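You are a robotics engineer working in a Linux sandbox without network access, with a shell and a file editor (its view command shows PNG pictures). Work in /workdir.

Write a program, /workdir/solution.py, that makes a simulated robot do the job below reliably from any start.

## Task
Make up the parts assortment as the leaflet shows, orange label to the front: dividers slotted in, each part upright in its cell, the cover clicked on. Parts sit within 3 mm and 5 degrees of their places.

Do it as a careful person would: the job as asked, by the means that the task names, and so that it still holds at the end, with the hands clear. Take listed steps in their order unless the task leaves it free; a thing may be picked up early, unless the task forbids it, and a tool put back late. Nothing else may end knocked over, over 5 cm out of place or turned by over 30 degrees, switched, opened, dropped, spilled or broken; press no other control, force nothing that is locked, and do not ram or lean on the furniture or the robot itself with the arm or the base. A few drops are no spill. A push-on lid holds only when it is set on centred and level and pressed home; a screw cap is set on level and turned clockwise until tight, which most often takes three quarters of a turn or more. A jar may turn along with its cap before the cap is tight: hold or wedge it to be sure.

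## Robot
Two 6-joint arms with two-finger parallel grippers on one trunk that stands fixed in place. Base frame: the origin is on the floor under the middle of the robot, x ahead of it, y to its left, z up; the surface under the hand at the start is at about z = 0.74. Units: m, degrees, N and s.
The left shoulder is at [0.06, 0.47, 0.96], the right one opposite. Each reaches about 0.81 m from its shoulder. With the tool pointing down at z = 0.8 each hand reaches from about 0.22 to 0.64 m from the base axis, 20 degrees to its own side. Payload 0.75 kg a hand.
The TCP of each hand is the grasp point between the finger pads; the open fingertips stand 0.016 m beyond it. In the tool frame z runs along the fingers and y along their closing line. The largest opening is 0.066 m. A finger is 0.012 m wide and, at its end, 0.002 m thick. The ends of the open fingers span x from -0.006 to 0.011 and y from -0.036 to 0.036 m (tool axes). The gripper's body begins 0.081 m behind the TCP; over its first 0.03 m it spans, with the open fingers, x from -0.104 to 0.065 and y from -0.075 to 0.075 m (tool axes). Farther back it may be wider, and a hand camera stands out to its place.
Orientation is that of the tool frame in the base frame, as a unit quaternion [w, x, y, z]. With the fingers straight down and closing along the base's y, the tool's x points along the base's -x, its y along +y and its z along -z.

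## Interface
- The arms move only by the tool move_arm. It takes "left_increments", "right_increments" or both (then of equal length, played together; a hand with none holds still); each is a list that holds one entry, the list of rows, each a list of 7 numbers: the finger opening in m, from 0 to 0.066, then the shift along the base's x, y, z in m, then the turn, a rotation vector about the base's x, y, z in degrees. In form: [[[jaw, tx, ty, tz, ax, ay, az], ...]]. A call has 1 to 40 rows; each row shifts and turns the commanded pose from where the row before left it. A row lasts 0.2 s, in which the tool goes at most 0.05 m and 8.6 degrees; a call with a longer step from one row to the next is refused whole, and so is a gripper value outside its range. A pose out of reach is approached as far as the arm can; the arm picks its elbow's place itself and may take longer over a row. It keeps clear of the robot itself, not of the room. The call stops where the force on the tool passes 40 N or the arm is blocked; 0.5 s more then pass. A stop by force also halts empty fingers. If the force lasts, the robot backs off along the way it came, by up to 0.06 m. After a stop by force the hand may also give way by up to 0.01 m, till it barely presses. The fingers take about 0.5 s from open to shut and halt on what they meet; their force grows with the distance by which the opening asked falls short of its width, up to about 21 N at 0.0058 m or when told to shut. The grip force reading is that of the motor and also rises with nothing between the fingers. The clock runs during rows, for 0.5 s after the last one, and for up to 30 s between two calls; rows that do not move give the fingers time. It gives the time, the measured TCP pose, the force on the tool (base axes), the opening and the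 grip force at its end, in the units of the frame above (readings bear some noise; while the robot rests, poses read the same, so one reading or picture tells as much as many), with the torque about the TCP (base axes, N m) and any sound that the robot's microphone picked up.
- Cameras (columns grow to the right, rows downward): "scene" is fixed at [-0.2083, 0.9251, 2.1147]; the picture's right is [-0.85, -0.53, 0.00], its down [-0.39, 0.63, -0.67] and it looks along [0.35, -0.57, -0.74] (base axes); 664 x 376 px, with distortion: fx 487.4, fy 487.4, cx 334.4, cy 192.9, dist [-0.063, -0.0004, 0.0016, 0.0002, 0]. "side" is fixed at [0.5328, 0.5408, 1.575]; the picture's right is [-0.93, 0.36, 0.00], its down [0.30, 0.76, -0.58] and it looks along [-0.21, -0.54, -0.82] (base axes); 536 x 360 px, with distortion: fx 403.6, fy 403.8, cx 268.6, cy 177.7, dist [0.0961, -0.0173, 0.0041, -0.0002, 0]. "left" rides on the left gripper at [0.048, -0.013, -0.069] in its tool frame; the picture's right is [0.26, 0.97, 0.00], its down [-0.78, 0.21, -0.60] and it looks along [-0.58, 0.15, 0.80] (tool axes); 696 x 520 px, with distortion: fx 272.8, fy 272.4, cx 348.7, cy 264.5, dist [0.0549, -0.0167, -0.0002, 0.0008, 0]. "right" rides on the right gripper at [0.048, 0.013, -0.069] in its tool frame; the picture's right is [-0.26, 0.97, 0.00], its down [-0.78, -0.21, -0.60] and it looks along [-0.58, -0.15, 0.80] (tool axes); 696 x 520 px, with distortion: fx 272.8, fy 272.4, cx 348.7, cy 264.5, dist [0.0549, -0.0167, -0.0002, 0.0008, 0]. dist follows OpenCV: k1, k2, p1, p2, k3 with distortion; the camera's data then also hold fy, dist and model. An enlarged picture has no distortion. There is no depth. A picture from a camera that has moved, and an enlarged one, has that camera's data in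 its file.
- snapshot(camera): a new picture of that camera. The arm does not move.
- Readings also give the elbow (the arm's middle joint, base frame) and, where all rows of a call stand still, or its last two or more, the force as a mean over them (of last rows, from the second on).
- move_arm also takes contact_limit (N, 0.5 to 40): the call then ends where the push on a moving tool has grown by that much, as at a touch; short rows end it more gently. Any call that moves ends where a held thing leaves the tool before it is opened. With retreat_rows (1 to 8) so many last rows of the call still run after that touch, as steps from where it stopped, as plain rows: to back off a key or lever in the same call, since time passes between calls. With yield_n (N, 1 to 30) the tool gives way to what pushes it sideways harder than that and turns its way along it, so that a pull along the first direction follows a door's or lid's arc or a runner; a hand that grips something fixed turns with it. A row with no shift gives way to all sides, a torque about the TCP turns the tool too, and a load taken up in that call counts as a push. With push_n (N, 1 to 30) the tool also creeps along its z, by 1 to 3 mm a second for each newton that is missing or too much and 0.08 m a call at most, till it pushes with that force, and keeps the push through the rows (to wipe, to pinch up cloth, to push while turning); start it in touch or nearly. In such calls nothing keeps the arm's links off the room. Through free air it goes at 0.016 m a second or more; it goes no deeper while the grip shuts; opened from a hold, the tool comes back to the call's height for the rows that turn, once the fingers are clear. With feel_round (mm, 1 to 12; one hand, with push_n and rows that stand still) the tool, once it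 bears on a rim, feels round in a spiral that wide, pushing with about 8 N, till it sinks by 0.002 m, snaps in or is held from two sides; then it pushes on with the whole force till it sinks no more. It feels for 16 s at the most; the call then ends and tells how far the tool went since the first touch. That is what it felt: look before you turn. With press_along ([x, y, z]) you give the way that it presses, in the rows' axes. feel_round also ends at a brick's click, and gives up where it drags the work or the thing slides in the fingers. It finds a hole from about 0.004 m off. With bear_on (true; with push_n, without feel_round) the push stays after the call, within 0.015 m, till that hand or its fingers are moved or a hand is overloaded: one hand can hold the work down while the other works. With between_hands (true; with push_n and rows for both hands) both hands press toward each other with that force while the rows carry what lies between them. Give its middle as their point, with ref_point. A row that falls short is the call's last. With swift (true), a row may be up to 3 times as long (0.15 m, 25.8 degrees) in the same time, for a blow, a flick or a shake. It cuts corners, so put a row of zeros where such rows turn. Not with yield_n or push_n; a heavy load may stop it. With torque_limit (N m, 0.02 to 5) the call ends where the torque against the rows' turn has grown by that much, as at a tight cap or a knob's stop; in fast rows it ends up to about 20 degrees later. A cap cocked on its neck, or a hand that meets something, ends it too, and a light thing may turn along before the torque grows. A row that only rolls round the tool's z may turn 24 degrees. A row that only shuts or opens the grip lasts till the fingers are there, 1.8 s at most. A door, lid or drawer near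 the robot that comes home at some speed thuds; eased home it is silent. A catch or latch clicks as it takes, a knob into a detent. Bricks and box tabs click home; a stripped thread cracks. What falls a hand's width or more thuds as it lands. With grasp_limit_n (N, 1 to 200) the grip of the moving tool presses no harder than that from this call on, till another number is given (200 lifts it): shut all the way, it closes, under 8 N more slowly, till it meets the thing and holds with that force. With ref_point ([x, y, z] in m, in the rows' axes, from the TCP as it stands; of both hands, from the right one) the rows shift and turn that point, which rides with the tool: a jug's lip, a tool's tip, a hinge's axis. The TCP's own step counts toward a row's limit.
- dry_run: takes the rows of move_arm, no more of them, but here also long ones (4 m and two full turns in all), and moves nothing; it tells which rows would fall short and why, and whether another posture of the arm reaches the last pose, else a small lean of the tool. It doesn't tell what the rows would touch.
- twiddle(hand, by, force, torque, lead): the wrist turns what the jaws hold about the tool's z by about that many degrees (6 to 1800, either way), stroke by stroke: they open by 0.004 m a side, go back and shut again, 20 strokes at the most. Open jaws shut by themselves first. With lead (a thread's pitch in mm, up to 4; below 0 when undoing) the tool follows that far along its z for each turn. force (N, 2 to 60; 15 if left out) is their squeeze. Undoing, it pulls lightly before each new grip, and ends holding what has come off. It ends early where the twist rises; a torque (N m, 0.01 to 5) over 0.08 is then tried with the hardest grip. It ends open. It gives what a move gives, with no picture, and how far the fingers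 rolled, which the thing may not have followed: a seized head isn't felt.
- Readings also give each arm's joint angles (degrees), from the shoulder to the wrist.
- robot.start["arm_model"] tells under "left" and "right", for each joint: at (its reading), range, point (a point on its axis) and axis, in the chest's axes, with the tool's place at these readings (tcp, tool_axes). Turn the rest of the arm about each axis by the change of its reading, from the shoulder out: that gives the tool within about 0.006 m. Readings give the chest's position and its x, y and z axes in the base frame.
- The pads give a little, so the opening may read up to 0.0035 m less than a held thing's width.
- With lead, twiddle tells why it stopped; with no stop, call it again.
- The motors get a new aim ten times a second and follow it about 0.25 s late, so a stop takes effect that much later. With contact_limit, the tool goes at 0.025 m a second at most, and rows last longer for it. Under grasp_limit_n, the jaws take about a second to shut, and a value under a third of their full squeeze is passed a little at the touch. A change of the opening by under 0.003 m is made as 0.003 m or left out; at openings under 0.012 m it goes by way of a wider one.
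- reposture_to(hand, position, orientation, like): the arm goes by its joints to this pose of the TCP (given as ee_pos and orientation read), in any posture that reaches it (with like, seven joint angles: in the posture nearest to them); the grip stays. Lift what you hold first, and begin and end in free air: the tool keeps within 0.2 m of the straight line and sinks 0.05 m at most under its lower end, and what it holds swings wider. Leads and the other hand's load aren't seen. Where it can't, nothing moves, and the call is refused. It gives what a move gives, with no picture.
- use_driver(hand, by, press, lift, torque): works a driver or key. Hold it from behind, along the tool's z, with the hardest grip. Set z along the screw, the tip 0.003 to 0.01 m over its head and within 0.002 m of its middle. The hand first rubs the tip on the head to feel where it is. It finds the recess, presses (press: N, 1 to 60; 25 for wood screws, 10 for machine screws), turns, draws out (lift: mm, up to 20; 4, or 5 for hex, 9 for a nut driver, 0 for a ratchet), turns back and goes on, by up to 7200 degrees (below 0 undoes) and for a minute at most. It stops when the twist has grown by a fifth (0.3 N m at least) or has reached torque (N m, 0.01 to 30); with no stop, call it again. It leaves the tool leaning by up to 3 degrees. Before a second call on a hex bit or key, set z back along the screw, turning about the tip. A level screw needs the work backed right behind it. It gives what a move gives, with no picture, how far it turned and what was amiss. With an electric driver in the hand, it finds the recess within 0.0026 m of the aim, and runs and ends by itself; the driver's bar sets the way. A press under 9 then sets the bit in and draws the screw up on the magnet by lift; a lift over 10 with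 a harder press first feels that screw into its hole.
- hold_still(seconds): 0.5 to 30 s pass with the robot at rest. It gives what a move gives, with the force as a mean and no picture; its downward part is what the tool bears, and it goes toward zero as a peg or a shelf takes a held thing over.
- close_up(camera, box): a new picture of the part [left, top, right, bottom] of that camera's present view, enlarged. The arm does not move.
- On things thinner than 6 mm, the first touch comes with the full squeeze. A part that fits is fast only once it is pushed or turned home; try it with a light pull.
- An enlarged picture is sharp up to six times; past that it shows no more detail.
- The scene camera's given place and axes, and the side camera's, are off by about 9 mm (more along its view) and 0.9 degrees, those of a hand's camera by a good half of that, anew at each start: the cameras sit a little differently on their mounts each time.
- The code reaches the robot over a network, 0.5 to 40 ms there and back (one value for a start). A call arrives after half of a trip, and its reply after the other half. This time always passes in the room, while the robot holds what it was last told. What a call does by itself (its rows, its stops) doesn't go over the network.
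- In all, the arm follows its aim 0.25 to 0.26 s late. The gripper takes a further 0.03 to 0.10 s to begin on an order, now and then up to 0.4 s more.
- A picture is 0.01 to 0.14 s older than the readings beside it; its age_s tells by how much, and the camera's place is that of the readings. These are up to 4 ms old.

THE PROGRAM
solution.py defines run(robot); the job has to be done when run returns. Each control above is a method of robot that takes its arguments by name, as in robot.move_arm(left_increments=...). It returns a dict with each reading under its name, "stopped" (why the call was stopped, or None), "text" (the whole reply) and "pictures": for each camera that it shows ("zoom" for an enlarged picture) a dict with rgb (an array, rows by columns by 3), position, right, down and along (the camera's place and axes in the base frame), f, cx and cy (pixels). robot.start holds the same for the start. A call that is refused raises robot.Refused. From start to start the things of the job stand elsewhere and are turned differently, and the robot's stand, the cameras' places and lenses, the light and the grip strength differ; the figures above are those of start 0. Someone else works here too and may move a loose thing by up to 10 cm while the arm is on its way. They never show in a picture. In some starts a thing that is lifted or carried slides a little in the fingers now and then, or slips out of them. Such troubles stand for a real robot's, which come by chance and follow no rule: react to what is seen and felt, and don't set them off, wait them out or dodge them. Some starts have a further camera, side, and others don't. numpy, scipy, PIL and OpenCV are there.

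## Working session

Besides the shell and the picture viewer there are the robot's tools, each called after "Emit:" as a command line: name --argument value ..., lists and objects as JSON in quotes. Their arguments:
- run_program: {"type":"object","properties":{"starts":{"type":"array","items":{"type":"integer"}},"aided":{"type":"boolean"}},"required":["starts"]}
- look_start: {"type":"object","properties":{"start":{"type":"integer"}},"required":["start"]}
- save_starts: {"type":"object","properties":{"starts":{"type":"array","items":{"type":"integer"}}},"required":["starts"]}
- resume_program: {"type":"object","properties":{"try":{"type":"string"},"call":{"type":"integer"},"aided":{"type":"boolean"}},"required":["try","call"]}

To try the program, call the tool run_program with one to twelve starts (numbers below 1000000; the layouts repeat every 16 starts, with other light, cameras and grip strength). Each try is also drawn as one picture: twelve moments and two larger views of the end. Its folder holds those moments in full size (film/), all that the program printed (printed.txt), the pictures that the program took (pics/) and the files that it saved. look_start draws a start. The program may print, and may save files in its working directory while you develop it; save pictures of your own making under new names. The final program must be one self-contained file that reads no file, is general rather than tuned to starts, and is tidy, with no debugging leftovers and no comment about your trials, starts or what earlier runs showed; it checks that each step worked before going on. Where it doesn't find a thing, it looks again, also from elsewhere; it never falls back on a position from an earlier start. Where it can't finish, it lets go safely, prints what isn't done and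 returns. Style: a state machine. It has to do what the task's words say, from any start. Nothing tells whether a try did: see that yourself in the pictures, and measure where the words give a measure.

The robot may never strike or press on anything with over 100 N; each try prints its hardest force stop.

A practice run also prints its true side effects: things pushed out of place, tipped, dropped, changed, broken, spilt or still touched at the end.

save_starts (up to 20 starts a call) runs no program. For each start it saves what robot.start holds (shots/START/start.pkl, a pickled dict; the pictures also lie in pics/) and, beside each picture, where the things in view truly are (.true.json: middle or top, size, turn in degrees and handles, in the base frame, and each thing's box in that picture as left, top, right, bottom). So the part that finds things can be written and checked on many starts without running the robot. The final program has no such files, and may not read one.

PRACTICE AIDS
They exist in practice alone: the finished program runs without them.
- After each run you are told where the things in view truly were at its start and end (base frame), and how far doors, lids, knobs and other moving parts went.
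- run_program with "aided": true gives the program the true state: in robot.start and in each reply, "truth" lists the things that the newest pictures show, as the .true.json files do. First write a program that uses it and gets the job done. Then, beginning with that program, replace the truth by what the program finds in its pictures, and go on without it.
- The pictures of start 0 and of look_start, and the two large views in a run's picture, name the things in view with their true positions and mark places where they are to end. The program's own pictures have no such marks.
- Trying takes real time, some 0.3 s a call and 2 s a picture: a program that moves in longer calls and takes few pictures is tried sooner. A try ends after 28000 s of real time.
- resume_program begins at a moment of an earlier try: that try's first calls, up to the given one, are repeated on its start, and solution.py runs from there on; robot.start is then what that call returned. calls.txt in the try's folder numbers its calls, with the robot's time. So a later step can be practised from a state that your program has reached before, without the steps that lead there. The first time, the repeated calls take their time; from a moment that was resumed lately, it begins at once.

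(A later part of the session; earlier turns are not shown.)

Emit:
run_program --starts '[3,2]' --aided true

```text
start 3: the program ran to its end; ended at 461 s after 337 calls; force stops 0; side effects: none; picture: runs/017_start3/film.png
truly, at the start (base frame, m): grey assortment case middle [0.421, -0.034, 0.752], turned -95.0 degrees; long white divider middle [0.29, -0.276, 0.754], turned -76.0 degrees; long white divider middle [0.322, -0.268, 0.754], turned -76.0 degrees; short orange divider middle [0.354, -0.26, 0.754], turned -76.0 degrees; short orange divider middle [0.386, -0.252, 0.754], turned -76.0 degrees; silver capacitor middle [0.381, 0.392, 0.763], turned 3.0 degrees; red wire spool middle [0.578, -0.032, 0.758], turned -172.0 degrees; yellow transformer middle [0.488, 0.132, 0.759], turned 91.0 degrees; green pilot lamp middle [0.328, 0.25, 0.761], turned 145.0 degrees; copper choke middle [0.513, 0.205, 0.758], turned 143.0 degrees; pink capacitor middle [0.596, 0.298, 0.761], turned 21.0 degrees; gold heat sink middle [0.243, 0.169, 0.757], turned -65.0 degrees; cream rheostat middle [0.349, 0.131, 0.763], turned -31.0 degrees; fluted black knob middle [0.588, 0.101, 0.757], turned -110.0 degrees; clear cover middle [0.531, -0.252, 0.775], turned -96.0 degrees; divider stand middle [0.338, -0.264, 0.745], turned -76.0 degrees
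truly, at the end (base frame, m): grey assortment case middle [0.347, -0.007, 0.752], turned -92.0 degrees; long white divider middle [0.373, -0.008, 0.754], turned 88.0 degrees; long white divider middle [0.322, -0.005, 0.754], turned -92.0 degrees; short orange divider middle [0.347, -0.034, 0.754], turned 177.0 degrees; short orange divider middle [0.349, 0.021, 0.754], turned 178.0 degrees; silver capacitor middle [0.381, 0.392, 0.763], turned 3.0 degrees; red wire spool middle [0.578, -0.032, 0.758], turned -172.0 degrees; yellow transformer middle [0.485, 0.135, 0.759], turned 91.0 degrees; green pilot lamp middle [0.328, 0.25, 0.761], turned 145.0 degrees; copper choke middle [0.513, 0.205, 0.758], turned 143.0 degrees; pink capacitor middle [0.596, 0.298, 0.761], turned 21.0 degrees; gold heat sink middle [0.243, 0.169, 0.757], turned -65.0 degrees; cream rheostat middle [0.349, 0.131, 0.763], turned -31.0 degrees; fluted black knob middle [0.588, 0.101, 0.757], turned -110.0 degrees; clear cover middle [0.531, -0.252, 0.775], turned -96.0 degrees; divider stand middle [0.338, -0.264, 0.745], turned -76.0 degrees
Stopped because the yellow transformer can't be brought to its place.
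Not done: yellow transformer, red spool, silver capacitor, pink capacitor, copper choke, green lamp, gold heat sink, cream rheostat, black knob, cover

start 2: the program ran to its end; ended at 248 s after 202 calls; force stops 0; side effects: none; picture: runs/017_start2/film.png
truly, at the start (base frame, m): grey assortment case middle [0.361, -0.029, 0.752], turned 115.0 degrees; long white divider middle [0.269, -0.294, 0.754], turned -95.0 degrees; long white divider middle [0.302, -0.297, 0.754], turned -95.0 degrees; short orange divider middle [0.335, -0.299, 0.754], turned -95.0 degrees; short orange divider middle [0.367, -0.302, 0.754], turned -95.0 degrees; silver capacitor middle [0.48, 0.301, 0.763], turned 156.0 degrees; red wire spool middle [0.572, -0.032, 0.758], turned 74.0 degrees; yellow transformer middle [0.267, 0.154, 0.759], turned -143.0 degrees; green pilot lamp middle [0.625, 0.244, 0.761], turned -10.0 degrees; copper choke middle [0.457, 0.147, 0.758], turned -130.0 degrees; pink capacitor middle [0.503, 0.229, 0.761], turned 27.0 degrees; gold heat sink middle [0.359, 0.156, 0.757], turned -141.0 degrees; cream rheostat middle [0.256, 0.297, 0.763], turned -168.0 degrees; fluted black knob middle [0.642, 0.346, 0.757], turned 173.0 degrees; clear cover middle [0.489, -0.305, 0.775], turned -85.0 degrees; divider stand middle [0.318, -0.298, 0.745], turned -95.0 degrees
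truly, at the end (base frame, m): grey assortment case middle [0.347, 0.008, 0.752], turned -90.0 degrees; long white divider middle [0.377, 0.003, 0.756], turned -80.0 degrees; long white divider middle [0.301, -0.297, 0.754], turned -95.0 degrees; short orange divider middle [0.334, -0.299, 0.754], turned -95.0 degrees; short orange divider middle [0.367, -0.302, 0.754], turned -95.0 degrees; silver capacitor middle [0.48, 0.301, 0.763], turned 156.0 degrees; red wire spool middle [0.572, -0.032, 0.758], turned 74.0 degrees; yellow transformer middle [0.267, 0.154, 0.759], turned -143.0 degrees; green pilot lamp middle [0.625, 0.244, 0.761], turned -10.0 degrees; copper choke middle [0.457, 0.147, 0.758], turned -130.0 degrees; pink capacitor middle [0.503, 0.229, 0.761], turned 27.0 degrees; gold heat sink middle [0.359, 0.156, 0.757], turned -141.0 degrees; cream rheostat middle [0.256, 0.297, 0.763], turned -168.0 degrees; fluted black knob middle [0.642, 0.346, 0.757], turned 173.0 degrees; clear cover middle [0.489, -0.305, 0.775], turned -85.0 degrees; divider stand middle [0.317, -0.298, 0.745], turned -95.0 degrees
Stopped because the white divider can't be reached.
Not done: white divider, white divider, orange divider, orange divider, yellow transformer, red spool, silver capacitor, pink capacitor, copper choke, green lamp, gold heat sink, cream rheostat, black knob, cover
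```

```bash
cd /workdir && wc -l src/*.py hook.py && cat src/10_geometry.py src/20_models.py
```

```text
  233 src/10_geometry.py
  146 src/20_models.py
  223 src/30_vision.py
   64 src/35_search.py
  105 src/40_arm.py
  190 src/50_hand.py
  175 src/60_bench.py
  116 src/70_eyes.py
  353 src/80_job.py
   95 hook.py
 1700 total
"""Makes up the parts assortment: case, dividers, nine parts, cover.

Every thing is modelled as a few coloured convex solids. The hand cameras measure poses by fitting the
edges of these models, which also corrects the arms' own readings. A state machine works through the
leaflet's steps and looks at the result of each one before it goes on.
Units are metres and degrees; the solids are written in millimetres.
"""
import collections
import functools
import itertools

import cv2
import numpy as np
from scipy import ndimage
from scipy.linalg import block_diag
from scipy.spatial import ConvexHull, cKDTree
from scipy.spatial.transform import Rotation

TABLE_Z = 0.74
UP = np.array([0.0, 0.0, 1.0])


# ---------------------------------------------------------------------------------------------- poses

def pose(position=(0, 0, 0), rotation=None):
    T = np.eye(4)
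    T[:3, 3] = position
    if rotation is not None:
        T[:3, :3] = rotation
    return T


def turn(axis, degrees):
    """Rotation matrix about the axis 0, 1 or 2."""
    c, s = np.cos(np.radians(degrees)), np.sin(np.radians(degrees))
    i, j = (axis + 1) % 3, (axis + 2) % 3
    R = np.eye(3)
    R[i, i], R[i, j], R[j, i], R[j, j] = c, -s, s, c
    return R


def tool_axes(yaw, pitch):
    """Fingers down, leaning by pitch so that they point towards the direction yaw."""
    return turn(2, yaw) @ turn(1, 180 - pitch)


def inverse(T):
    return pose(-T[:3, :3].T @ T[:3, 3], T[:3, :3].T)


def apply(T, points):
    return np.asarray(points) @ T[:3, :3].T + T[:3, 3]


def rotation_vector(R):
    return Rotation.from_matrix(R).as_rotvec(degrees=True)


def rotation_matrix(vector):
    return Rotation.from_rotvec(vector, degrees=True).as_matrix()


def wrap(angle, period=360.0):
    return (angle + period / 2) % period - period / 2


def yaw_of(T):
    return np.degrees(np.arctan2(T[1, 0] - T[0, 1], T[0, 0] + T[1, 1]))


def tilt_of(T):
    return np.degrees(np.arccos(np.clip(T[2, 2], -1, 1)))


def standing(x, y, yaw=0.0, z=TABLE_Z):
    return pose((x, y, z), turn(2, yaw))


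def shifted(T, offset):
    return pose(offset) @ T


def lifted(T, height):
    return shifted(T, height * UP)


def moved(T, twist):
    """T shifted by twist[:3] and turned about its own origin by twist[3:] (radians), in outer axes."""
    return pose(T[:3, 3] + twist[:3], rotation_matrix(np.degrees(twist[3:])) @ T[:3, :3])


def twist_between(A, B):
    return np.r_[B[:3, 3] - A[:3, 3], np.radians(rotation_vector(B[:3, :3] @ A[:3, :3].T))]


def blend(A, B, share):
    return moved(A, share * twist_between(A, B))


def spread(shift=0.0, tilt=0.0, slide=0.0, spin=0.0):
    """Covariance of a twist: shift (m) and tilt (degrees) on all axes, more slide and spin on the table."""
    flat, about_z = np.hypot(shift, slide), np.hypot(tilt, spin)
    return np.diag(np.r_[flat, flat, shift, np.radians([tilt, tilt, about_z])] ** 2)


def spread_in(T, shifts, turns):
    """Covariance of a twist with these deviations along and about the axes of T."""
    axes = block_diag(T[:3, :3], T[:3, :3])
    return axes @ np.diag(np.r_[shifts, np.radians(turns)] ** 2) @ axes.T


def distance(A, B):
    """How far two poses are apart, seen from above."""
    return np.linalg.norm(A[:2, 3] - B[:2, 3])


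def unit(v):
    return v / np.maximum(np.linalg.norm(v, axis=-1, keepdims=True), 1e-12)


# --------------------------------------------------------------------------------------------- solids

def block(x0, x1, y0, y1, z0, z1):
    return np.array(list(itertools.product((x0, x1), (y0, y1), (z0, z1))), float)


def prism(outline, half_thickness):
    """An outline in x and z, drawn out along y."""
    return np.array([(x, y, z) for x, z in outline for y in (-half_thickness, half_thickness)], float)


def lathe(*profile, sides=24, at=(0, 0)):
    """A convex solid of revolution through the (radius, height) pairs."""
    a = np.arange(sides) * 2 * np.pi / sides
    return np.array([(at[0] + r * np.cos(t), at[1] + r * np.sin(t), z) for r, z in profile for t in a])


def disc(radius, z0, z1, **options):
    return lathe((radius, z0), (radius, z1), **options)


def capped(radius, z0, z1, rounding):
    """A cylinder whose upper edge is rounded."""
    arc = np.radians([0, 30, 60, 90])
    return lathe((radius, z0), *zip(radius - rounding * (1 - np.cos(arc)), z1 - rounding * (1 - np.sin(arc))))


def bar(x, y, z0, z1, rounding):
    """A block of half sizes x and y whose upright and upper edges are rounded."""
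    corner = capped(rounding, z0, z1, rounding)[::2]
    corner = corner[(corner[:, :2] > -1e-9).all(axis=1)] + (x - rounding, y - rounding, 0)
    return np.unique(np.concatenate([corner * (i, j, 1) for i in (-1, 1) for j in (-1, 1)]).round(6), axis=0)


class Shape:
    """Coloured convex solids, with their faces and edges."""

    def __init__(self, solids):
        points, planes, edges, faces, self.first, self.solid = [], [], [], [], [], []
        for number, (corners, _) in enumerate(solids):
            hull = ConvexHull(corners)
            same = np.abs(hull.equations[:, None] - hull.equations).max(axis=2) < 1e-5
            kept, face = np.unique(same.argmax(axis=1), return_inverse=True)
            for i, triangle in enumerate(hull.simplices):
                for k, j in enumerate(hull.neighbors[i]):
                    if i < j and face[i] != face[j]:
                        edges.append(np.delete(triangle, k) + len(points))
                        faces.append((face[i] + len(planes), face[j] + len(planes)))
            self.first.append(len(planes))
            self.solid += [number] * len(kept)
            planes += list(hull.equations[kept])
            points += list(corners)
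        self.points = np.array(points) / 1000
        self.normals, self.offsets = np.array(planes)[:, :3], np.array(planes)[:, 3] / 1000
        self.edges, self.faces, self.solid = np.array(edges), np.array(faces), np.array(self.solid)
        self.crease = np.sum(self.normals[self.faces[:, 0]] * self.normals[self.faces[:, 1]], axis=1) < 0.8
        self.colours = np.array([colour for _, colour in solids], float)
        self.low, self.high = self.points.min(axis=0), self.points.max(axis=0)
        self.middle = (self.low + self.high) / 2
        self.radius = np.linalg.norm(self.points - self.middle, axis=1).max()

    def cast(self, origin, rays):
        """Distance to the first face that each unit ray meets (inf for none), and that face."""
        depth, face = np.full(len(rays), np.inf), np.zeros(len(rays), int)
        towards = self.middle - origin
        near = np.flatnonzero(towards @ towards - (rays @ towards) ** 2 < self.radius ** 2)
        if len(near):
            slope = (rays[near] @ self.normals.T).astype(np.float32)
            slope[slope == 0] = 1e-9
            t = -(self.normals @ origin + self.offsets).astype(np.float32) / slope
            entries = np.where(slope < 0, t, -np.inf)
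            enter = np.maximum.reduceat(entries, self.first, axis=1)
            leave = np.minimum.reduceat(np.where(slope > 0, t, np.inf), self.first, axis=1)
            enter[(enter > leave) | (enter < 0)] = np.inf
            depth[near] = enter.min(axis=1)
            face[near] = np.where(self.solid == enter.argmin(axis=1)[:, None], entries, -np.inf).argmax(axis=1)
        return depth, face

    def from_above(self, rotation, step, margin=0.0):
        """A grid round the turned shape's middle: its uppermost points (NaN beside the shape) and their colours."""
        middle = rotation @ self.middle
        reach = np.abs(self.points @ rotation.T - middle).max(axis=0) + margin
        axes = [step * np.arange(-int(r / step), int(r / step) + 1) for r in reach[:2]]
        grid, eye = middle + np.stack(np.meshgrid(*axes, 0, indexing="ij"), axis=-1)[:, :, 0], middle + 10 * UP
        rays = unit(grid - eye).reshape(-1, 3)
        depth, face = self.cast(eye @ rotation, rays @ rotation)
        points = eye + np.where(np.isfinite(depth), depth, np.nan)[:, None] * rays
        return points.reshape(grid.shape), self.colours[self.solid[face]].reshape(grid.shape)

    def cloud(self):
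        """Points on the edges and upper faces, for collision tests."""
        start, end = self.points[self.edges].transpose(1, 0, 2)
        counts = (np.linalg.norm(end - start, axis=1) / 0.003).astype(int) + 2
        top = self.from_above(np.eye(3), 0.005)[0]
        points = np.concatenate([np.linspace(*line) for line in zip(start, end, counts)] + [top[np.isfinite(top[..., 0])]])
        return points[np.unique(np.rint(points / 0.003), axis=0, return_index=True)[1]]

    def clearance(self, points):
        """A lower bound of each point's distance from the solids, below zero inside."""
        return np.maximum.reduceat(points @ self.normals.T + self.offsets, self.first, axis=1).min(axis=1)

    def edge_points(self, eye, spacing):
        """Points and directions along the creases and outlines that face the eye."""
        front = (self.normals @ eye + self.offsets > 0)[self.faces]
        edges = self.edges[(front[:, 0] != front[:, 1]) | (self.crease & front[:, 0])]
        start, span = self.points[edges[:, 0]], self.points[edges[:, 1]] - self.points[edges[:, 0]]
        ends = np.cumsum(np.linalg.norm(span, axis=1))
        marks = np.arange(spacing / 2, ends[-1], spacing)
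        which = np.searchsorted(ends, marks)
        share = 1 - (ends[which] - marks) / np.linalg.norm(span[which], axis=1)
        self.sampled = edges[which], share
        return start[which] + share[:, None] * span[which], unit(span[which])


# --------------------------------------------------------------------------------------------- things

TABLE_BLUE, MIRROR = (100, 130, 170), (170, 225, 300)
GREY, WHITE, STEEL, DARK, BLACK = (190, 192, 192), (225, 230, 235), (205, 210, 215), (60, 60, 58), (38, 38, 40)
ORANGE, WOOD = (220, 120, 50), (195, 170, 118)
FLOOR, LEDGE, RIM = 0.004, 0.014, 0.024
PAD, PITCHES = np.array([0.002, 0.0, 0.008]), (0, 7, 14, 21, 28, 35, 42, 49, 56)
INNER, WALL, OUTER, SLOT = (81.0, 75.0), (83.6, 77.6), (88.4, 82.4), (27.5, 25.5)


def case_solids():
    """The long axis is x, and the label is on the side that faces -y."""
    solids = [block(-INNER[0], INNER[0], -INNER[1], INNER[1], 2.5, 4)]
    rib = [(1.8, 4), (1.8, 21), (3.3, 24), (5, 24), (5, 4)]
    for quarter in range(4):
        a, b = quarter % 2, 1 - quarter % 2
        pieces = [block(-OUTER[a], OUTER[a], WALL[b], OUTER[b], 2.5, 14), block(-WALL[a], WALL[a], INNER[b], WALL[b], 2.5, 24)]
        for slot, side in itertools.product((-SLOT[a], SLOT[a]), (-1, 1)):
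            pieces.append(prism([(slot + side * x, z) for x, z in rib], 1.5) + (0, INNER[b] - 1.5, 0))
        solids += [piece @ turn(2, 90 * quarter).T for piece in pieces]
    return [(solid, GREY) for solid in solids]


def divider_solids(white):
    """White dividers are notched from above, orange ones from below."""
    end, a, b = INNER[not white] - 0.5, SLOT[not white] - 1.9, SLOT[not white] + 1.9
    mouth, neck, back = (20, 18, 0) if white else (0, 2, 20)
    middle = [(side * x, z) for side in (-1, 1) for x, z in ((a, back), (a, neck), (a - 1.3, mouth))]
    bridge = [(a, back), (b, back), (b, 10), (a, 10)]
    wing = [(b, back), (b, neck), (b + 1.3, mouth), (end, 20), (end, 2), (end - 2, 0)]
    outlines = [middle] + [[(side * x, z) for x, z in outline] for outline in (bridge, wing) for side in (-1, 1)]
    return [(prism(outline, 1.6), WHITE if white else ORANGE) for outline in outlines]


def capacitor_solids(body, seal, height):
    terminals = [(disc(2.8, height + z0, height + z1, sides=10, at=(x, 0)), colour)
                 for x in (-7, 7) for z0, z1, colour in ((0, 3.2, (110, 110, 100)), (3.2, 3.7, STEEL))]
    return body + [(disc(seal, height - 1, height + 0.2), DARK)] + terminals


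def heat_sink_solids():
    fins = [(block(x - 0.93, x + 0.93, -18, 18, z0, z1), colour) for x in np.linspace(-17.1, 17.1, 7)
            for z0, z1, colour in ((4.6, 34.8, (126, 88, 34)), (34.8, 35, (205, 170, 48)))]
    return [(block(-18, 18, -18, 18, 0, 4.6), (120, 85, 25))] + fins


def finger_solids(opening):
    """Both fingers in the tool frame."""
    tip, root = block(-2.7, 7.2, 0.2, 1.9, 16.3, 16.3), block(-27.2, 22.7, 6.6, 28.8, -55, -55)
    finger = np.concatenate([tip[::2], root[::2]]) + (0, 500 * opening, 0)
    return [(finger * (1, side, 1), (5, 5, 5)) for side in (1, -1)]


@functools.lru_cache(maxsize=64)
def gripper_shape(opening):
    """The fingers, the camera and the gripper's body in the tool frame."""
    housing = [block(-32, 26, -75, 75, -81, -55), block(36, 65, -26, 26, -81, -57), block(-110, 65, -75, 75, -160, -81)]
    return Shape(finger_solids(opening) + [(solid, BLACK) for solid in housing])


def placed_solids(solids, T):
    return [(corners @ T[:3, :3].T + 1000 * T[:3, 3], colour) for corners, colour in solids]


class Thing:
    """A thing of the job: how it looks, how it is gripped, where it belongs and what is known of it.

    `period` is the turn that leaves it looking the same (0: any). Each of the `holds` is a point for the pads,
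    the direction of the tool, the width there and how askew that is. `seat` is its pose in the case. `T` is its
    pose as last seen, and `base` is the case or the stand if it rests on one of them.
    """

    def __init__(self, name, kind, solids, period, holds=(), seat=None, unseen=()):
        self.name, self.kind, self.solids, self.period, self.seat = name, kind, solids, period, seat
        self.shape = Shape(solids)
        self.body = Shape(solids + list(unseen)) if unseen else self.shape
        self.turns = np.array([standing(0, 0, yaw, 0) for yaw in range(0, 360, period or 15)])
        grips = [(pose(np.divide(point, 1000), tool_axes(yaw + flip, pitch)) @ pose(-PAD), width / 1000,
                  (pitch / 30) ** 2 + abs(skew) / 3) for point, yaw, width, skew in holds for flip in (0, 180) for pitch in PITCHES]
        self.grips, self.widths, self.costs = map(np.array, zip(*grips)) if grips else ((), (), ())
        self.T, self.base, self.found, self.seated, self.tries = standing(0, 0), None, False, False, 0

    @property
    def middle(self):
        return apply(self.T, self.shape.middle)


def part(name, column, row, height, widths, solids, period=0):
    """Columns count from the left and rows from the back, with the label at the front."""
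    seat = standing((column - 1) * SLOT[0] / 500, (1 - row) * SLOT[1] / 500, z=FLOOR)
    if np.isscalar(widths):
        holds = [((0, 0, height), yaw, widths, 0) for yaw in range(0, 180, 15)]
    else:
        holds = [((0, 0, height), yaw + skew, width + abs(skew) / 3, skew) for yaw, width in widths.items() for skew in range(-24, 25, 12)]
    return Thing(name, "part", solids, period, holds, seat)


def divider(white, side):
    seat = standing(0, side * SLOT[1] / 1000, 0, FLOOR) if white else standing(side * SLOT[0] / 1000, 0, 90, FLOOR)
    return Thing("white divider" if white else "orange divider", "divider", divider_solids(white), 180, [((0, 0, 18), 0, 3, 0)], seat)


def empty_case():
    holds = [((x, side * (INNER[1] + 1.3), 22.5), 0, 2.5, 0) for x in (-55, 0, 55) for side in (-1, 1)]
    holds += [((side * (INNER[0] + 1.3), y, 22.5), 90, 2.5, 0) for y in (-51, 0, 51) for side in (-1, 1)]
    return Thing("case", "case", case_solids(), 180, holds)


def leaflet():
    """The things that go into the case, in the leaflet's order."""
    dividers = [divider(white, side) for white in (True, False) for side in (1, -1)]
    parts = [
        part("yellow transformer", 2, 0, 31, {0: 36, 90: 41}, period=180, solids=[
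            (bar(13.9, 18, 1.8, 36.6, 2), (250, 225, 70)), (block(-20.5, 20.5, -7.9, 7.9, 0, 35.7), (80, 100, 130)),
            (block(-20.5, 20.5, -7.9, 7.9, 35.7, 36), (127, 128, 130))]),
        part("red spool", 1, 0, 30, 38, [
            (disc(19, 0, 3.1), BLACK), (disc(17.2, 3.1, 32.9), (235, 42, 42)), (disc(19, 32.9, 36), (218, 55, 50)),
            (disc(5, 35, 36.2, sides=16), DARK)]),
        part("silver capacitor", 0, 0, 33, 35, period=180, solids=capacitor_solids(
            [(disc(17.5, 0, 42.4), MIRROR), (capped(17.5, 42.3, 43.9, 1.5), STEEL)], 14.7, 43.9)),
        part("pink capacitor", 2, 1, 29, 33, period=180, solids=capacitor_solids(
            [(capped(16.6, 0, 38.3, 1.5), (235, 105, 165))], 13.5, 38.3)),
        part("copper choke", 1, 1, 26, 34, [
            (disc(17.5, 0, 4.5), DARK), (disc(16.85, 4.5, 33.4), (134, 76, 44)), (disc(16.85, 33.4, 33.7), (200, 110, 42)),
            (disc(9.9, 33.7, 36.3), (102, 102, 102))]),
        part("green lamp", 0, 1, 28, 34, [
            (disc(16.1, 0, 19.8), BLACK), (disc(17.25, 19.8, 23.8), MIRROR), (disc(17.25, 23.8, 24.1), STEEL),
            (capped(16.1, 24.1, 42.3, 5.7), (40, 198, 75))]),
        part("gold heat sink", 0, 2, 30.5, {0: 36, 90: 36}, heat_sink_solids(), period=180),
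        part("cream rheostat", 1, 2, 24, 38, [
            (capped(19.15, 0, 30, 1.6), (245, 245, 228)), (disc(5.3, 30, 35.8), (205, 170, 60)),
            (disc(2.9, 35.8, 45.6, sides=12), (190, 190, 190))]),
        part("black knob", 2, 2, 26, 31, [
            (lathe((20.1, 0), (20.1, 1.7), (19.1, 3), (15.7, 6)), BLACK), (capped(15.7, 1.7, 33.8, 1), BLACK),
            (disc(11.2, 33, 34.1), (172, 168, 160))])]
    cover = Thing("cover", "cover", [(bar(35, 7.05, 49, 71, 3), (165, 172, 178))], 180, [((0, 0, 62), 0, 14, 0)],
                  standing(0, 0, z=LEDGE), unseen=[(block(-87.5, 87.5, -81.5, 81.5, 0, 49), TABLE_BLUE)])
    return dividers + parts + [cover]


GROOVES = [standing(0, y, z=0.004) for y in (-0.0495, -0.0165, 0.0165, 0.0495)]
STAND = [(block(-45.1, 45.1, -62.1, 62.1, 0, 11), WOOD)]
LABEL = Shape([(block(-48, 48, -OUTER[1] - 0.2, -OUTER[1], 3.5, 13), ORANGE)])
CASE = Shape(case_solids())
```

```bash
cd /workdir && cat src/40_arm.py src/50_hand.py
```

```text
# ------------------------------------------------------------------------------------------------ arm

UPPER_ARM, FOREARM, HAND = np.array([0.06, 0.0, 0.3]), 0.3, 0.2
JOINT_AXES = (2, 1, 1, 0, 1, 0)
JOINT_LOW, JOINT_HIGH = np.array([-120, -60, 28, -110, 22, -165]), np.array([120, 66, 165, 110, 118, 165])
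TOOL_ON_WRIST = pose((HAND, 0, 0), turn(1, 90))
OPEN = 0.066


class Chain:
    """The kinematics of one arm: waist, shoulder, elbow, forearm roll, wrist pitch and wrist roll."""

    def __init__(self, shoulder):
        self.shoulder = np.array(shoulder, float)

    def frames(self, joints):
        links = (self.shoulder, (0, 0, 0), UPPER_ARM, (FOREARM, 0, 0), (0, 0, 0), (0, 0, 0))
        frames = [np.eye(4)]
        for link, axis, angle in zip(links, JOINT_AXES, joints - (0, 0, 90, 0, 0, 0)):
            frames.append(frames[-1] @ pose(link, turn(axis, angle)))
        return frames[1:]

    def forward(self, joints):
        return self.frames(joints)[-1] @ TOOL_ON_WRIST

    def solve(self, tool):
        """The joints for a tool pose or an array of them, elbow up; a pose too far away gives a straight elbow."""
        hand = tool @ inverse(TOOL_ON_WRIST)
        x, y, z = np.moveaxis(hand[..., :3, 3] - self.shoulder, -1, 0)
        upper, kink = np.linalg.norm(UPPER_ARM), np.arctan2(UPPER_ARM[0], UPPER_ARM[2])
        bend = np.arccos(np.clip((x * x + y * y + z * z - upper ** 2 - FOREARM ** 2) / (2 * upper * FOREARM), -1, 1))
        lean = np.arctan2(np.hypot(x, y), z) - np.arctan2(FOREARM * np.sin(bend), upper + FOREARM * np.cos(bend))
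        arm = np.degrees(np.stack([np.arctan2(y, x), lean - kink, bend + kink], axis=-1))
        forearm = Rotation.from_euler("ZY", (arm @ [[1, 0], [0, 1], [0, 1]] - (0, 90)).reshape(-1, 2), degrees=True)
        M = forearm.inv().as_matrix().reshape(hand[..., :3, :3].shape) @ hand[..., :3, :3]
        wrist = [np.arctan2(M[..., 1, 0], -M[..., 2, 0]), np.arccos(np.clip(M[..., 0, 0], -1, 1)),
                 np.arctan2(M[..., 0, 1], M[..., 0, 2])]
        return np.concatenate([arm, np.degrees(np.stack(wrist, axis=-1))], axis=-1)


class Drive:
    """Moves one arm's joints to wanted readings, making up for their sag and friction."""

    def __init__(self, robot, side):
        self.robot, self.side, self.reply = robot, side, robot.start
        self.chain = Chain((0.06, 0.47 if side == "left" else -0.47, 0.96))
        self.sag = np.array([0.0, -1.1, -0.45, 0.0, -0.2, 0.0])
        self.play = np.array([0.27, 0.75, 0.4, 0.2, 0.2, 0.2])
        self.way, self.jaw = np.zeros(6), OPEN
        self.reply = robot.reposture_to(hand=side, position=self.read("ee_pos"), orientation=self.read("orientation"),
                                        like=self.read("joint angles"))
        self.command = self.tool_reading(robot.start)

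    def read(self, name):
        return self.reply[f"{self.side}_{name}"]

    def tool_reading(self, reply):
        w, x, y, z = reply[self.side + "_orientation"]
        return pose(reply[self.side + "_ee_pos"], Rotation.from_quat([x, y, z, w]).as_matrix())

    @property
    def joints(self):
        return self.chain.solve(self.tool_reading(self.reply))

    def send(self, commands, **options):
        """Plays commanded poses as rows. Returns why they were cut short, or None."""
        rows = []
        for command in commands:
            step = twist_between(self.command, command)
            step[3:] = np.degrees(step[3:])
            count = int(max(np.linalg.norm(step[:3]) / 0.048, np.linalg.norm(step[3:]) / 8.4)) + 1
            rows += [[float(self.jaw), *(step / count).tolist()]] * count
            self.command = command
        for first in range(0, len(rows), 40):
            self.reply = self.robot.move_arm(**{self.side + "_increments": [rows[first:first + 40]]}, **options)
            stopped = self.reply["stopped"] or ("out of reach" if "out of reach" in self.reply["text"] else None)
            if stopped:
                self.command = self.tool_reading(self.reply)
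                return stopped
        return None

    def follow(self, path, free=True, **options):
        """Leads the joints through a path. In free air the lag that is left teaches sag and play."""
        start = self.joints
        last, aim, active, commands = start.copy(), self.chain.solve(self.command), np.zeros(6, bool), []
        for joints in path:
            moving = np.abs(joints - last) > (0.04, 0.04, 0.06, 0.15, 0.15, 0.12)
            self.way[moving], last[moving] = np.sign(joints - last)[moving], joints[moving]
            active |= moving
            aim = np.where(active, joints + self.sag + self.way * self.play, aim)
            commands.append(self.chain.forward(aim))
        if free:
            commands += [commands[-1]] * 2 + [self.chain.forward(aim - 0.8 * active * self.way * self.play * (1, 1, 1, 0, 0, 0))]
        stopped = self.send(commands, **options)
        if free and not stopped:
            miss = np.clip(path[-1] - self.joints, -1.5, 1.5) * active
            self.sag += 0.45 * miss
            self.play[:3] += 0.06 * (miss * self.way)[:3]
        return stopped

    def set_jaw(self, opening, rows=2, **options):
        self.jaw = float(np.clip(opening, 0.0, OPEN))
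        return self.send([self.command] * rows, **options)


# ----------------------------------------------------------------------------------------------- hand

ERRORS = 15  # six joint offsets, the shift of the arm's foot and the twist of the camera on its mount


class Hand(Drive):
    """An arm with its gripper and camera, in true poses: the readings corrected by the calibrated errors."""

    def __init__(self, robot, side):
        super().__init__(robot, side)
        self.lens = robot.start["pictures"][side]
        self.drawn_mount = inverse(self.tool_reading(robot.start)) @ View(self.lens).camera
        self.errors = np.zeros(ERRORS)
        self.load, self.hold = None, None  # the thing in the fingers and its pose in the tool frame

    @property
    def mount(self):
        return moved(self.drawn_mount, self.errors[9:])

    def tool_at(self, joints):
        return shifted(self.chain.forward(joints + np.degrees(self.errors[:6])), self.errors[6:9])

    def joints_for(self, tool):
        return self.chain.solve(shifted(tool, -self.errors[6:9])) - np.degrees(self.errors[:6])

    @property
    def tool(self):
        return self.tool_at(self.joints)

    @property
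    def width(self):
        return self.read("grip_width")

    def margin(self, tools):
        """Degrees by which the joints stay within their comfortable ranges at these poses."""
        joints = self.joints_for(tools)
        return np.minimum(joints - JOINT_LOW, JOINT_HIGH - joints).min(axis=-1)

    def effort(self, tools):
        """How awkward it is to reach these poses from above; infinite where it can't be done."""
        margin = np.minimum(self.margin(tools), self.margin(lifted(tools, 0.07)))
        twisted = np.sum((self.joints_for(tools)[..., 3::2] / (130, 170)) ** 2, axis=-1)
        return np.where(margin > 1, (np.maximum(14 - margin, 0) / 9) ** 2 + twisted, np.inf)

    def error_twists(self, joints, origin):
        """How each of the errors displaces a thing that the camera sees at origin."""
        frames, tool = self.chain.frames(joints + np.degrees(self.errors[:6])), self.tool_at(joints)
        axes = np.array([F[:3, k] for F, k in zip(frames, JOINT_AXES)] + list(tool[:3, :3].T))
        pivots = np.array([F[:3, 3] + self.errors[6:9] for F in frames] + [(tool @ self.mount)[:3, 3]] * 3)
        turns = np.c_[np.cross(axes, origin - pivots), axes].T
        return np.c_[turns[:, :6], np.eye(6, 3), np.eye(6, 3) @ tool[:3, :3], turns[:, 6:]]

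    def line(self, *goals, step=0.02, **options):
        """Moves along straight lines through the goals."""
        path, start = [], self.tool
        for goal in goals:
            twist = twist_between(start, goal)
            count = int(max(np.linalg.norm(twist[:3]) / step, np.linalg.norm(twist[3:]) / (5 * step))) + 1
            path += [self.joints_for(moved(start, twist * k / count)) for k in range(1, count + 1)]
            start = goal
        stopped = self.follow(path, **options)
        if self.load:
            self.load.T = self.tool @ self.hold
        return stopped

    def travel(self, goal, height):
        """Rises to the height, swings over by the joints and sinks to the goal."""
        start = self.tool
        above = [lifted(T, max(0.0, height - T[2, 3])) for T in (start, goal)]
        first, last = (self.chain.solve(T) for T in above)
        count = int(np.max(np.abs(last - first) / (3.5, 3.5, 5, 7, 7, 7))) + 1
        swing = [self.chain.forward(first + (last - first) * k / count) for k in range(1, count)]
        swing = [lifted(T, max(0.0, height - T[2, 3])) for T in swing]
        return self.line(above[0], *swing, above[1], goal, step=0.036)

    def settle(self, goal, good, tries=6):
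        """Goes to the goal again and again until the miss, a twist, is good."""
        for _ in range(tries):
            if good(twist_between(self.tool, goal)):
                return True
            if self.line(goal):
                return False
        return good(twist_between(self.tool, goal))

    def facing(self, target, away, yaw, pitch, above=15):
        """The tool pose that shows the target from so far away, so many degrees above the picture's middle."""
        camera = pose(rotation=tool_axes(yaw, pitch)) @ self.mount
        ray = camera[:3, :3] @ turn(0, above) @ UP
        return pose(np.asarray(target) - away * ray - camera[:3, 3], tool_axes(yaw, pitch))

    def picture(self, points=None):
        """A new view, enlarged round the points if they are given."""
        if points is None:
            picture = self.robot.snapshot(camera=self.side)["pictures"][self.side]
        else:
            picture = self.robot.close_up(camera=self.side, box=self.box_round(points))["pictures"]["zoom"]
        view = View(picture)
        view.joints = self.chain.solve(view.camera @ inverse(self.drawn_mount))
        return self.placed(view)

    def placed(self, view):
        """Gives a view its camera's true pose and the fingers that hide part of it."""
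        tool = self.tool_at(view.joints)
        view.camera, view.fingers = tool @ self.mount, (Shape(finger_solids(self.width)), tool)
        return view

    def box_round(self, points):
        local = apply(inverse(self.tool @ self.mount), points)
        flat = local[:, :2] / np.maximum(local[:, 2:], 0.01)
        square = np.minimum(np.sum(flat ** 2, axis=1, keepdims=True), 2.0)
        flat *= 1 + self.lens["dist"][0] * square + self.lens["dist"][1] * square ** 2
        size = np.array(self.lens["rgb"].shape[1::-1])
        pixels = np.clip(flat * self.lens["f"] + (self.lens["cx"], self.lens["cy"]), 0, size)
        span = size * np.clip(np.max(np.ptp(pixels, axis=0) / size) * 1.1, 1 / 6, 1)
        corner = np.clip((pixels.min(axis=0) + pixels.max(axis=0) - span) / 2, 0, size - span)
        return [int(value) for value in (*corner, *(corner + span))]


class Calibration:
    """Joint offsets and camera mounts of both hands, from sightings of the resting case and of the fingers.

    The unknowns are the errors of each hand, then x, y and yaw of each place that the case has had.
    """
    PRIOR = np.r_[np.radians([0.8, 0.8, 0.8, 2.8, 2.8, 2.8]), 0.008, 0.008, 0.003, [0.004] * 3, np.radians([0.45] * 3)]
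    LOOSE = spread(shift=0.0004, tilt=0.1)

    def __init__(self, hands):
        self.hands, self.places, self.sightings = hands, [], []
        self.covariance = np.diag(np.tile(self.PRIOR, len(hands)) ** 2)

    def jacobian(self, hand, view, place, origin):
        J, first = np.zeros((6, len(self.covariance))), ERRORS * self.hands.index(hand)
        J[:, first:first + ERRORS] = hand.error_twists(view.joints, origin)
        if place is None:
            J[:, first:first + 9] = 0
        else:
            J[(0, 1, 5), ERRORS * len(self.hands) + 3 * place + np.arange(3)] = -1
        return J

    def expected(self, hand, view, place):
        return hand.tool_at(view.joints) if place is None else self.places[place]

    def new_place(self, T):
        """Notes roughly where the case stands from now on."""
        self.places.append(standing(T[0, 3], T[1, 3], yaw_of(T)))
        self.covariance = block_diag(self.covariance, np.diag([0.01, 0.01, 0.06]) ** 2)

    def measure(self, hand, views, place):
        """Fits the case at one of its places, or the fingers for None."""
        views = [hand.placed(view) for view in views]
        guess = self.expected(hand, views[0], place)
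        J = self.jacobian(hand, views[0], place, guess[:3, 3])
        shape, others = (views[0].fingers[0], []) if place is None else (CASE, [views[0].fingers])
        fit = Fit(views, shape, guess, 1.5 * J @ self.covariance @ J.T + self.LOOSE, others)
        return dict(hand=hand, views=views, place=place, score=fit.score, seen=inverse(views[0].camera) @ fit.T,
                    weight=np.linalg.solve(np.eye(6) + fit.weight @ self.LOOSE, fit.weight))

    def add(self, hand, views, place, least):
        sighting = self.measure(hand, views, place)
        if sighting["score"] >= least:
            self.sightings.append(sighting)
            self.solve()
        return sighting["score"] >= least

    def revise(self):
        """Measures all sightings again with what is known by now."""
        again = [self.measure(old["hand"], old["views"], old["place"]) for old in self.sightings]
        self.sightings = [max(pair, key=lambda sighting: sighting["score"]) for pair in zip(again, self.sightings)]
        self.solve()

    def solve(self):
        count = ERRORS * len(self.hands)
        prior = 1 / np.r_[np.tile(self.PRIOR, len(self.hands)), np.ones(3 * len(self.places))] ** 2
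        for tolerance in (1e6, 1e4, 100, 20, 12, 12):
            errors = np.r_[np.concatenate([hand.errors for hand in self.hands]), np.zeros(3 * len(self.places))]
            normal, pull = np.diag(prior), -prior * errors
            for s in self.sightings:
                hand, view = s["hand"], s["views"][0]
                seen = hand.tool_at(view.joints) @ hand.mount @ s["seen"]
                miss = twist_between(seen, self.expected(hand, view, s["place"]))
                J = self.jacobian(hand, view, s["place"], seen[:3, 3])
                weight = s["weight"] / (1 + miss @ s["weight"] @ miss / tolerance)
                normal, pull = normal + J.T @ weight @ J, pull + J.T @ weight @ miss
            self.covariance = np.linalg.inv(normal)
            step = self.covariance @ pull
            for hand, change in zip(self.hands, step[:count].reshape(-1, ERRORS)):
                hand.errors += change
            self.places = [moved(T, np.r_[x, y, 0, 0, 0, a]) for T, (x, y, a) in zip(self.places, step[count:].reshape(-1, 3))]
```

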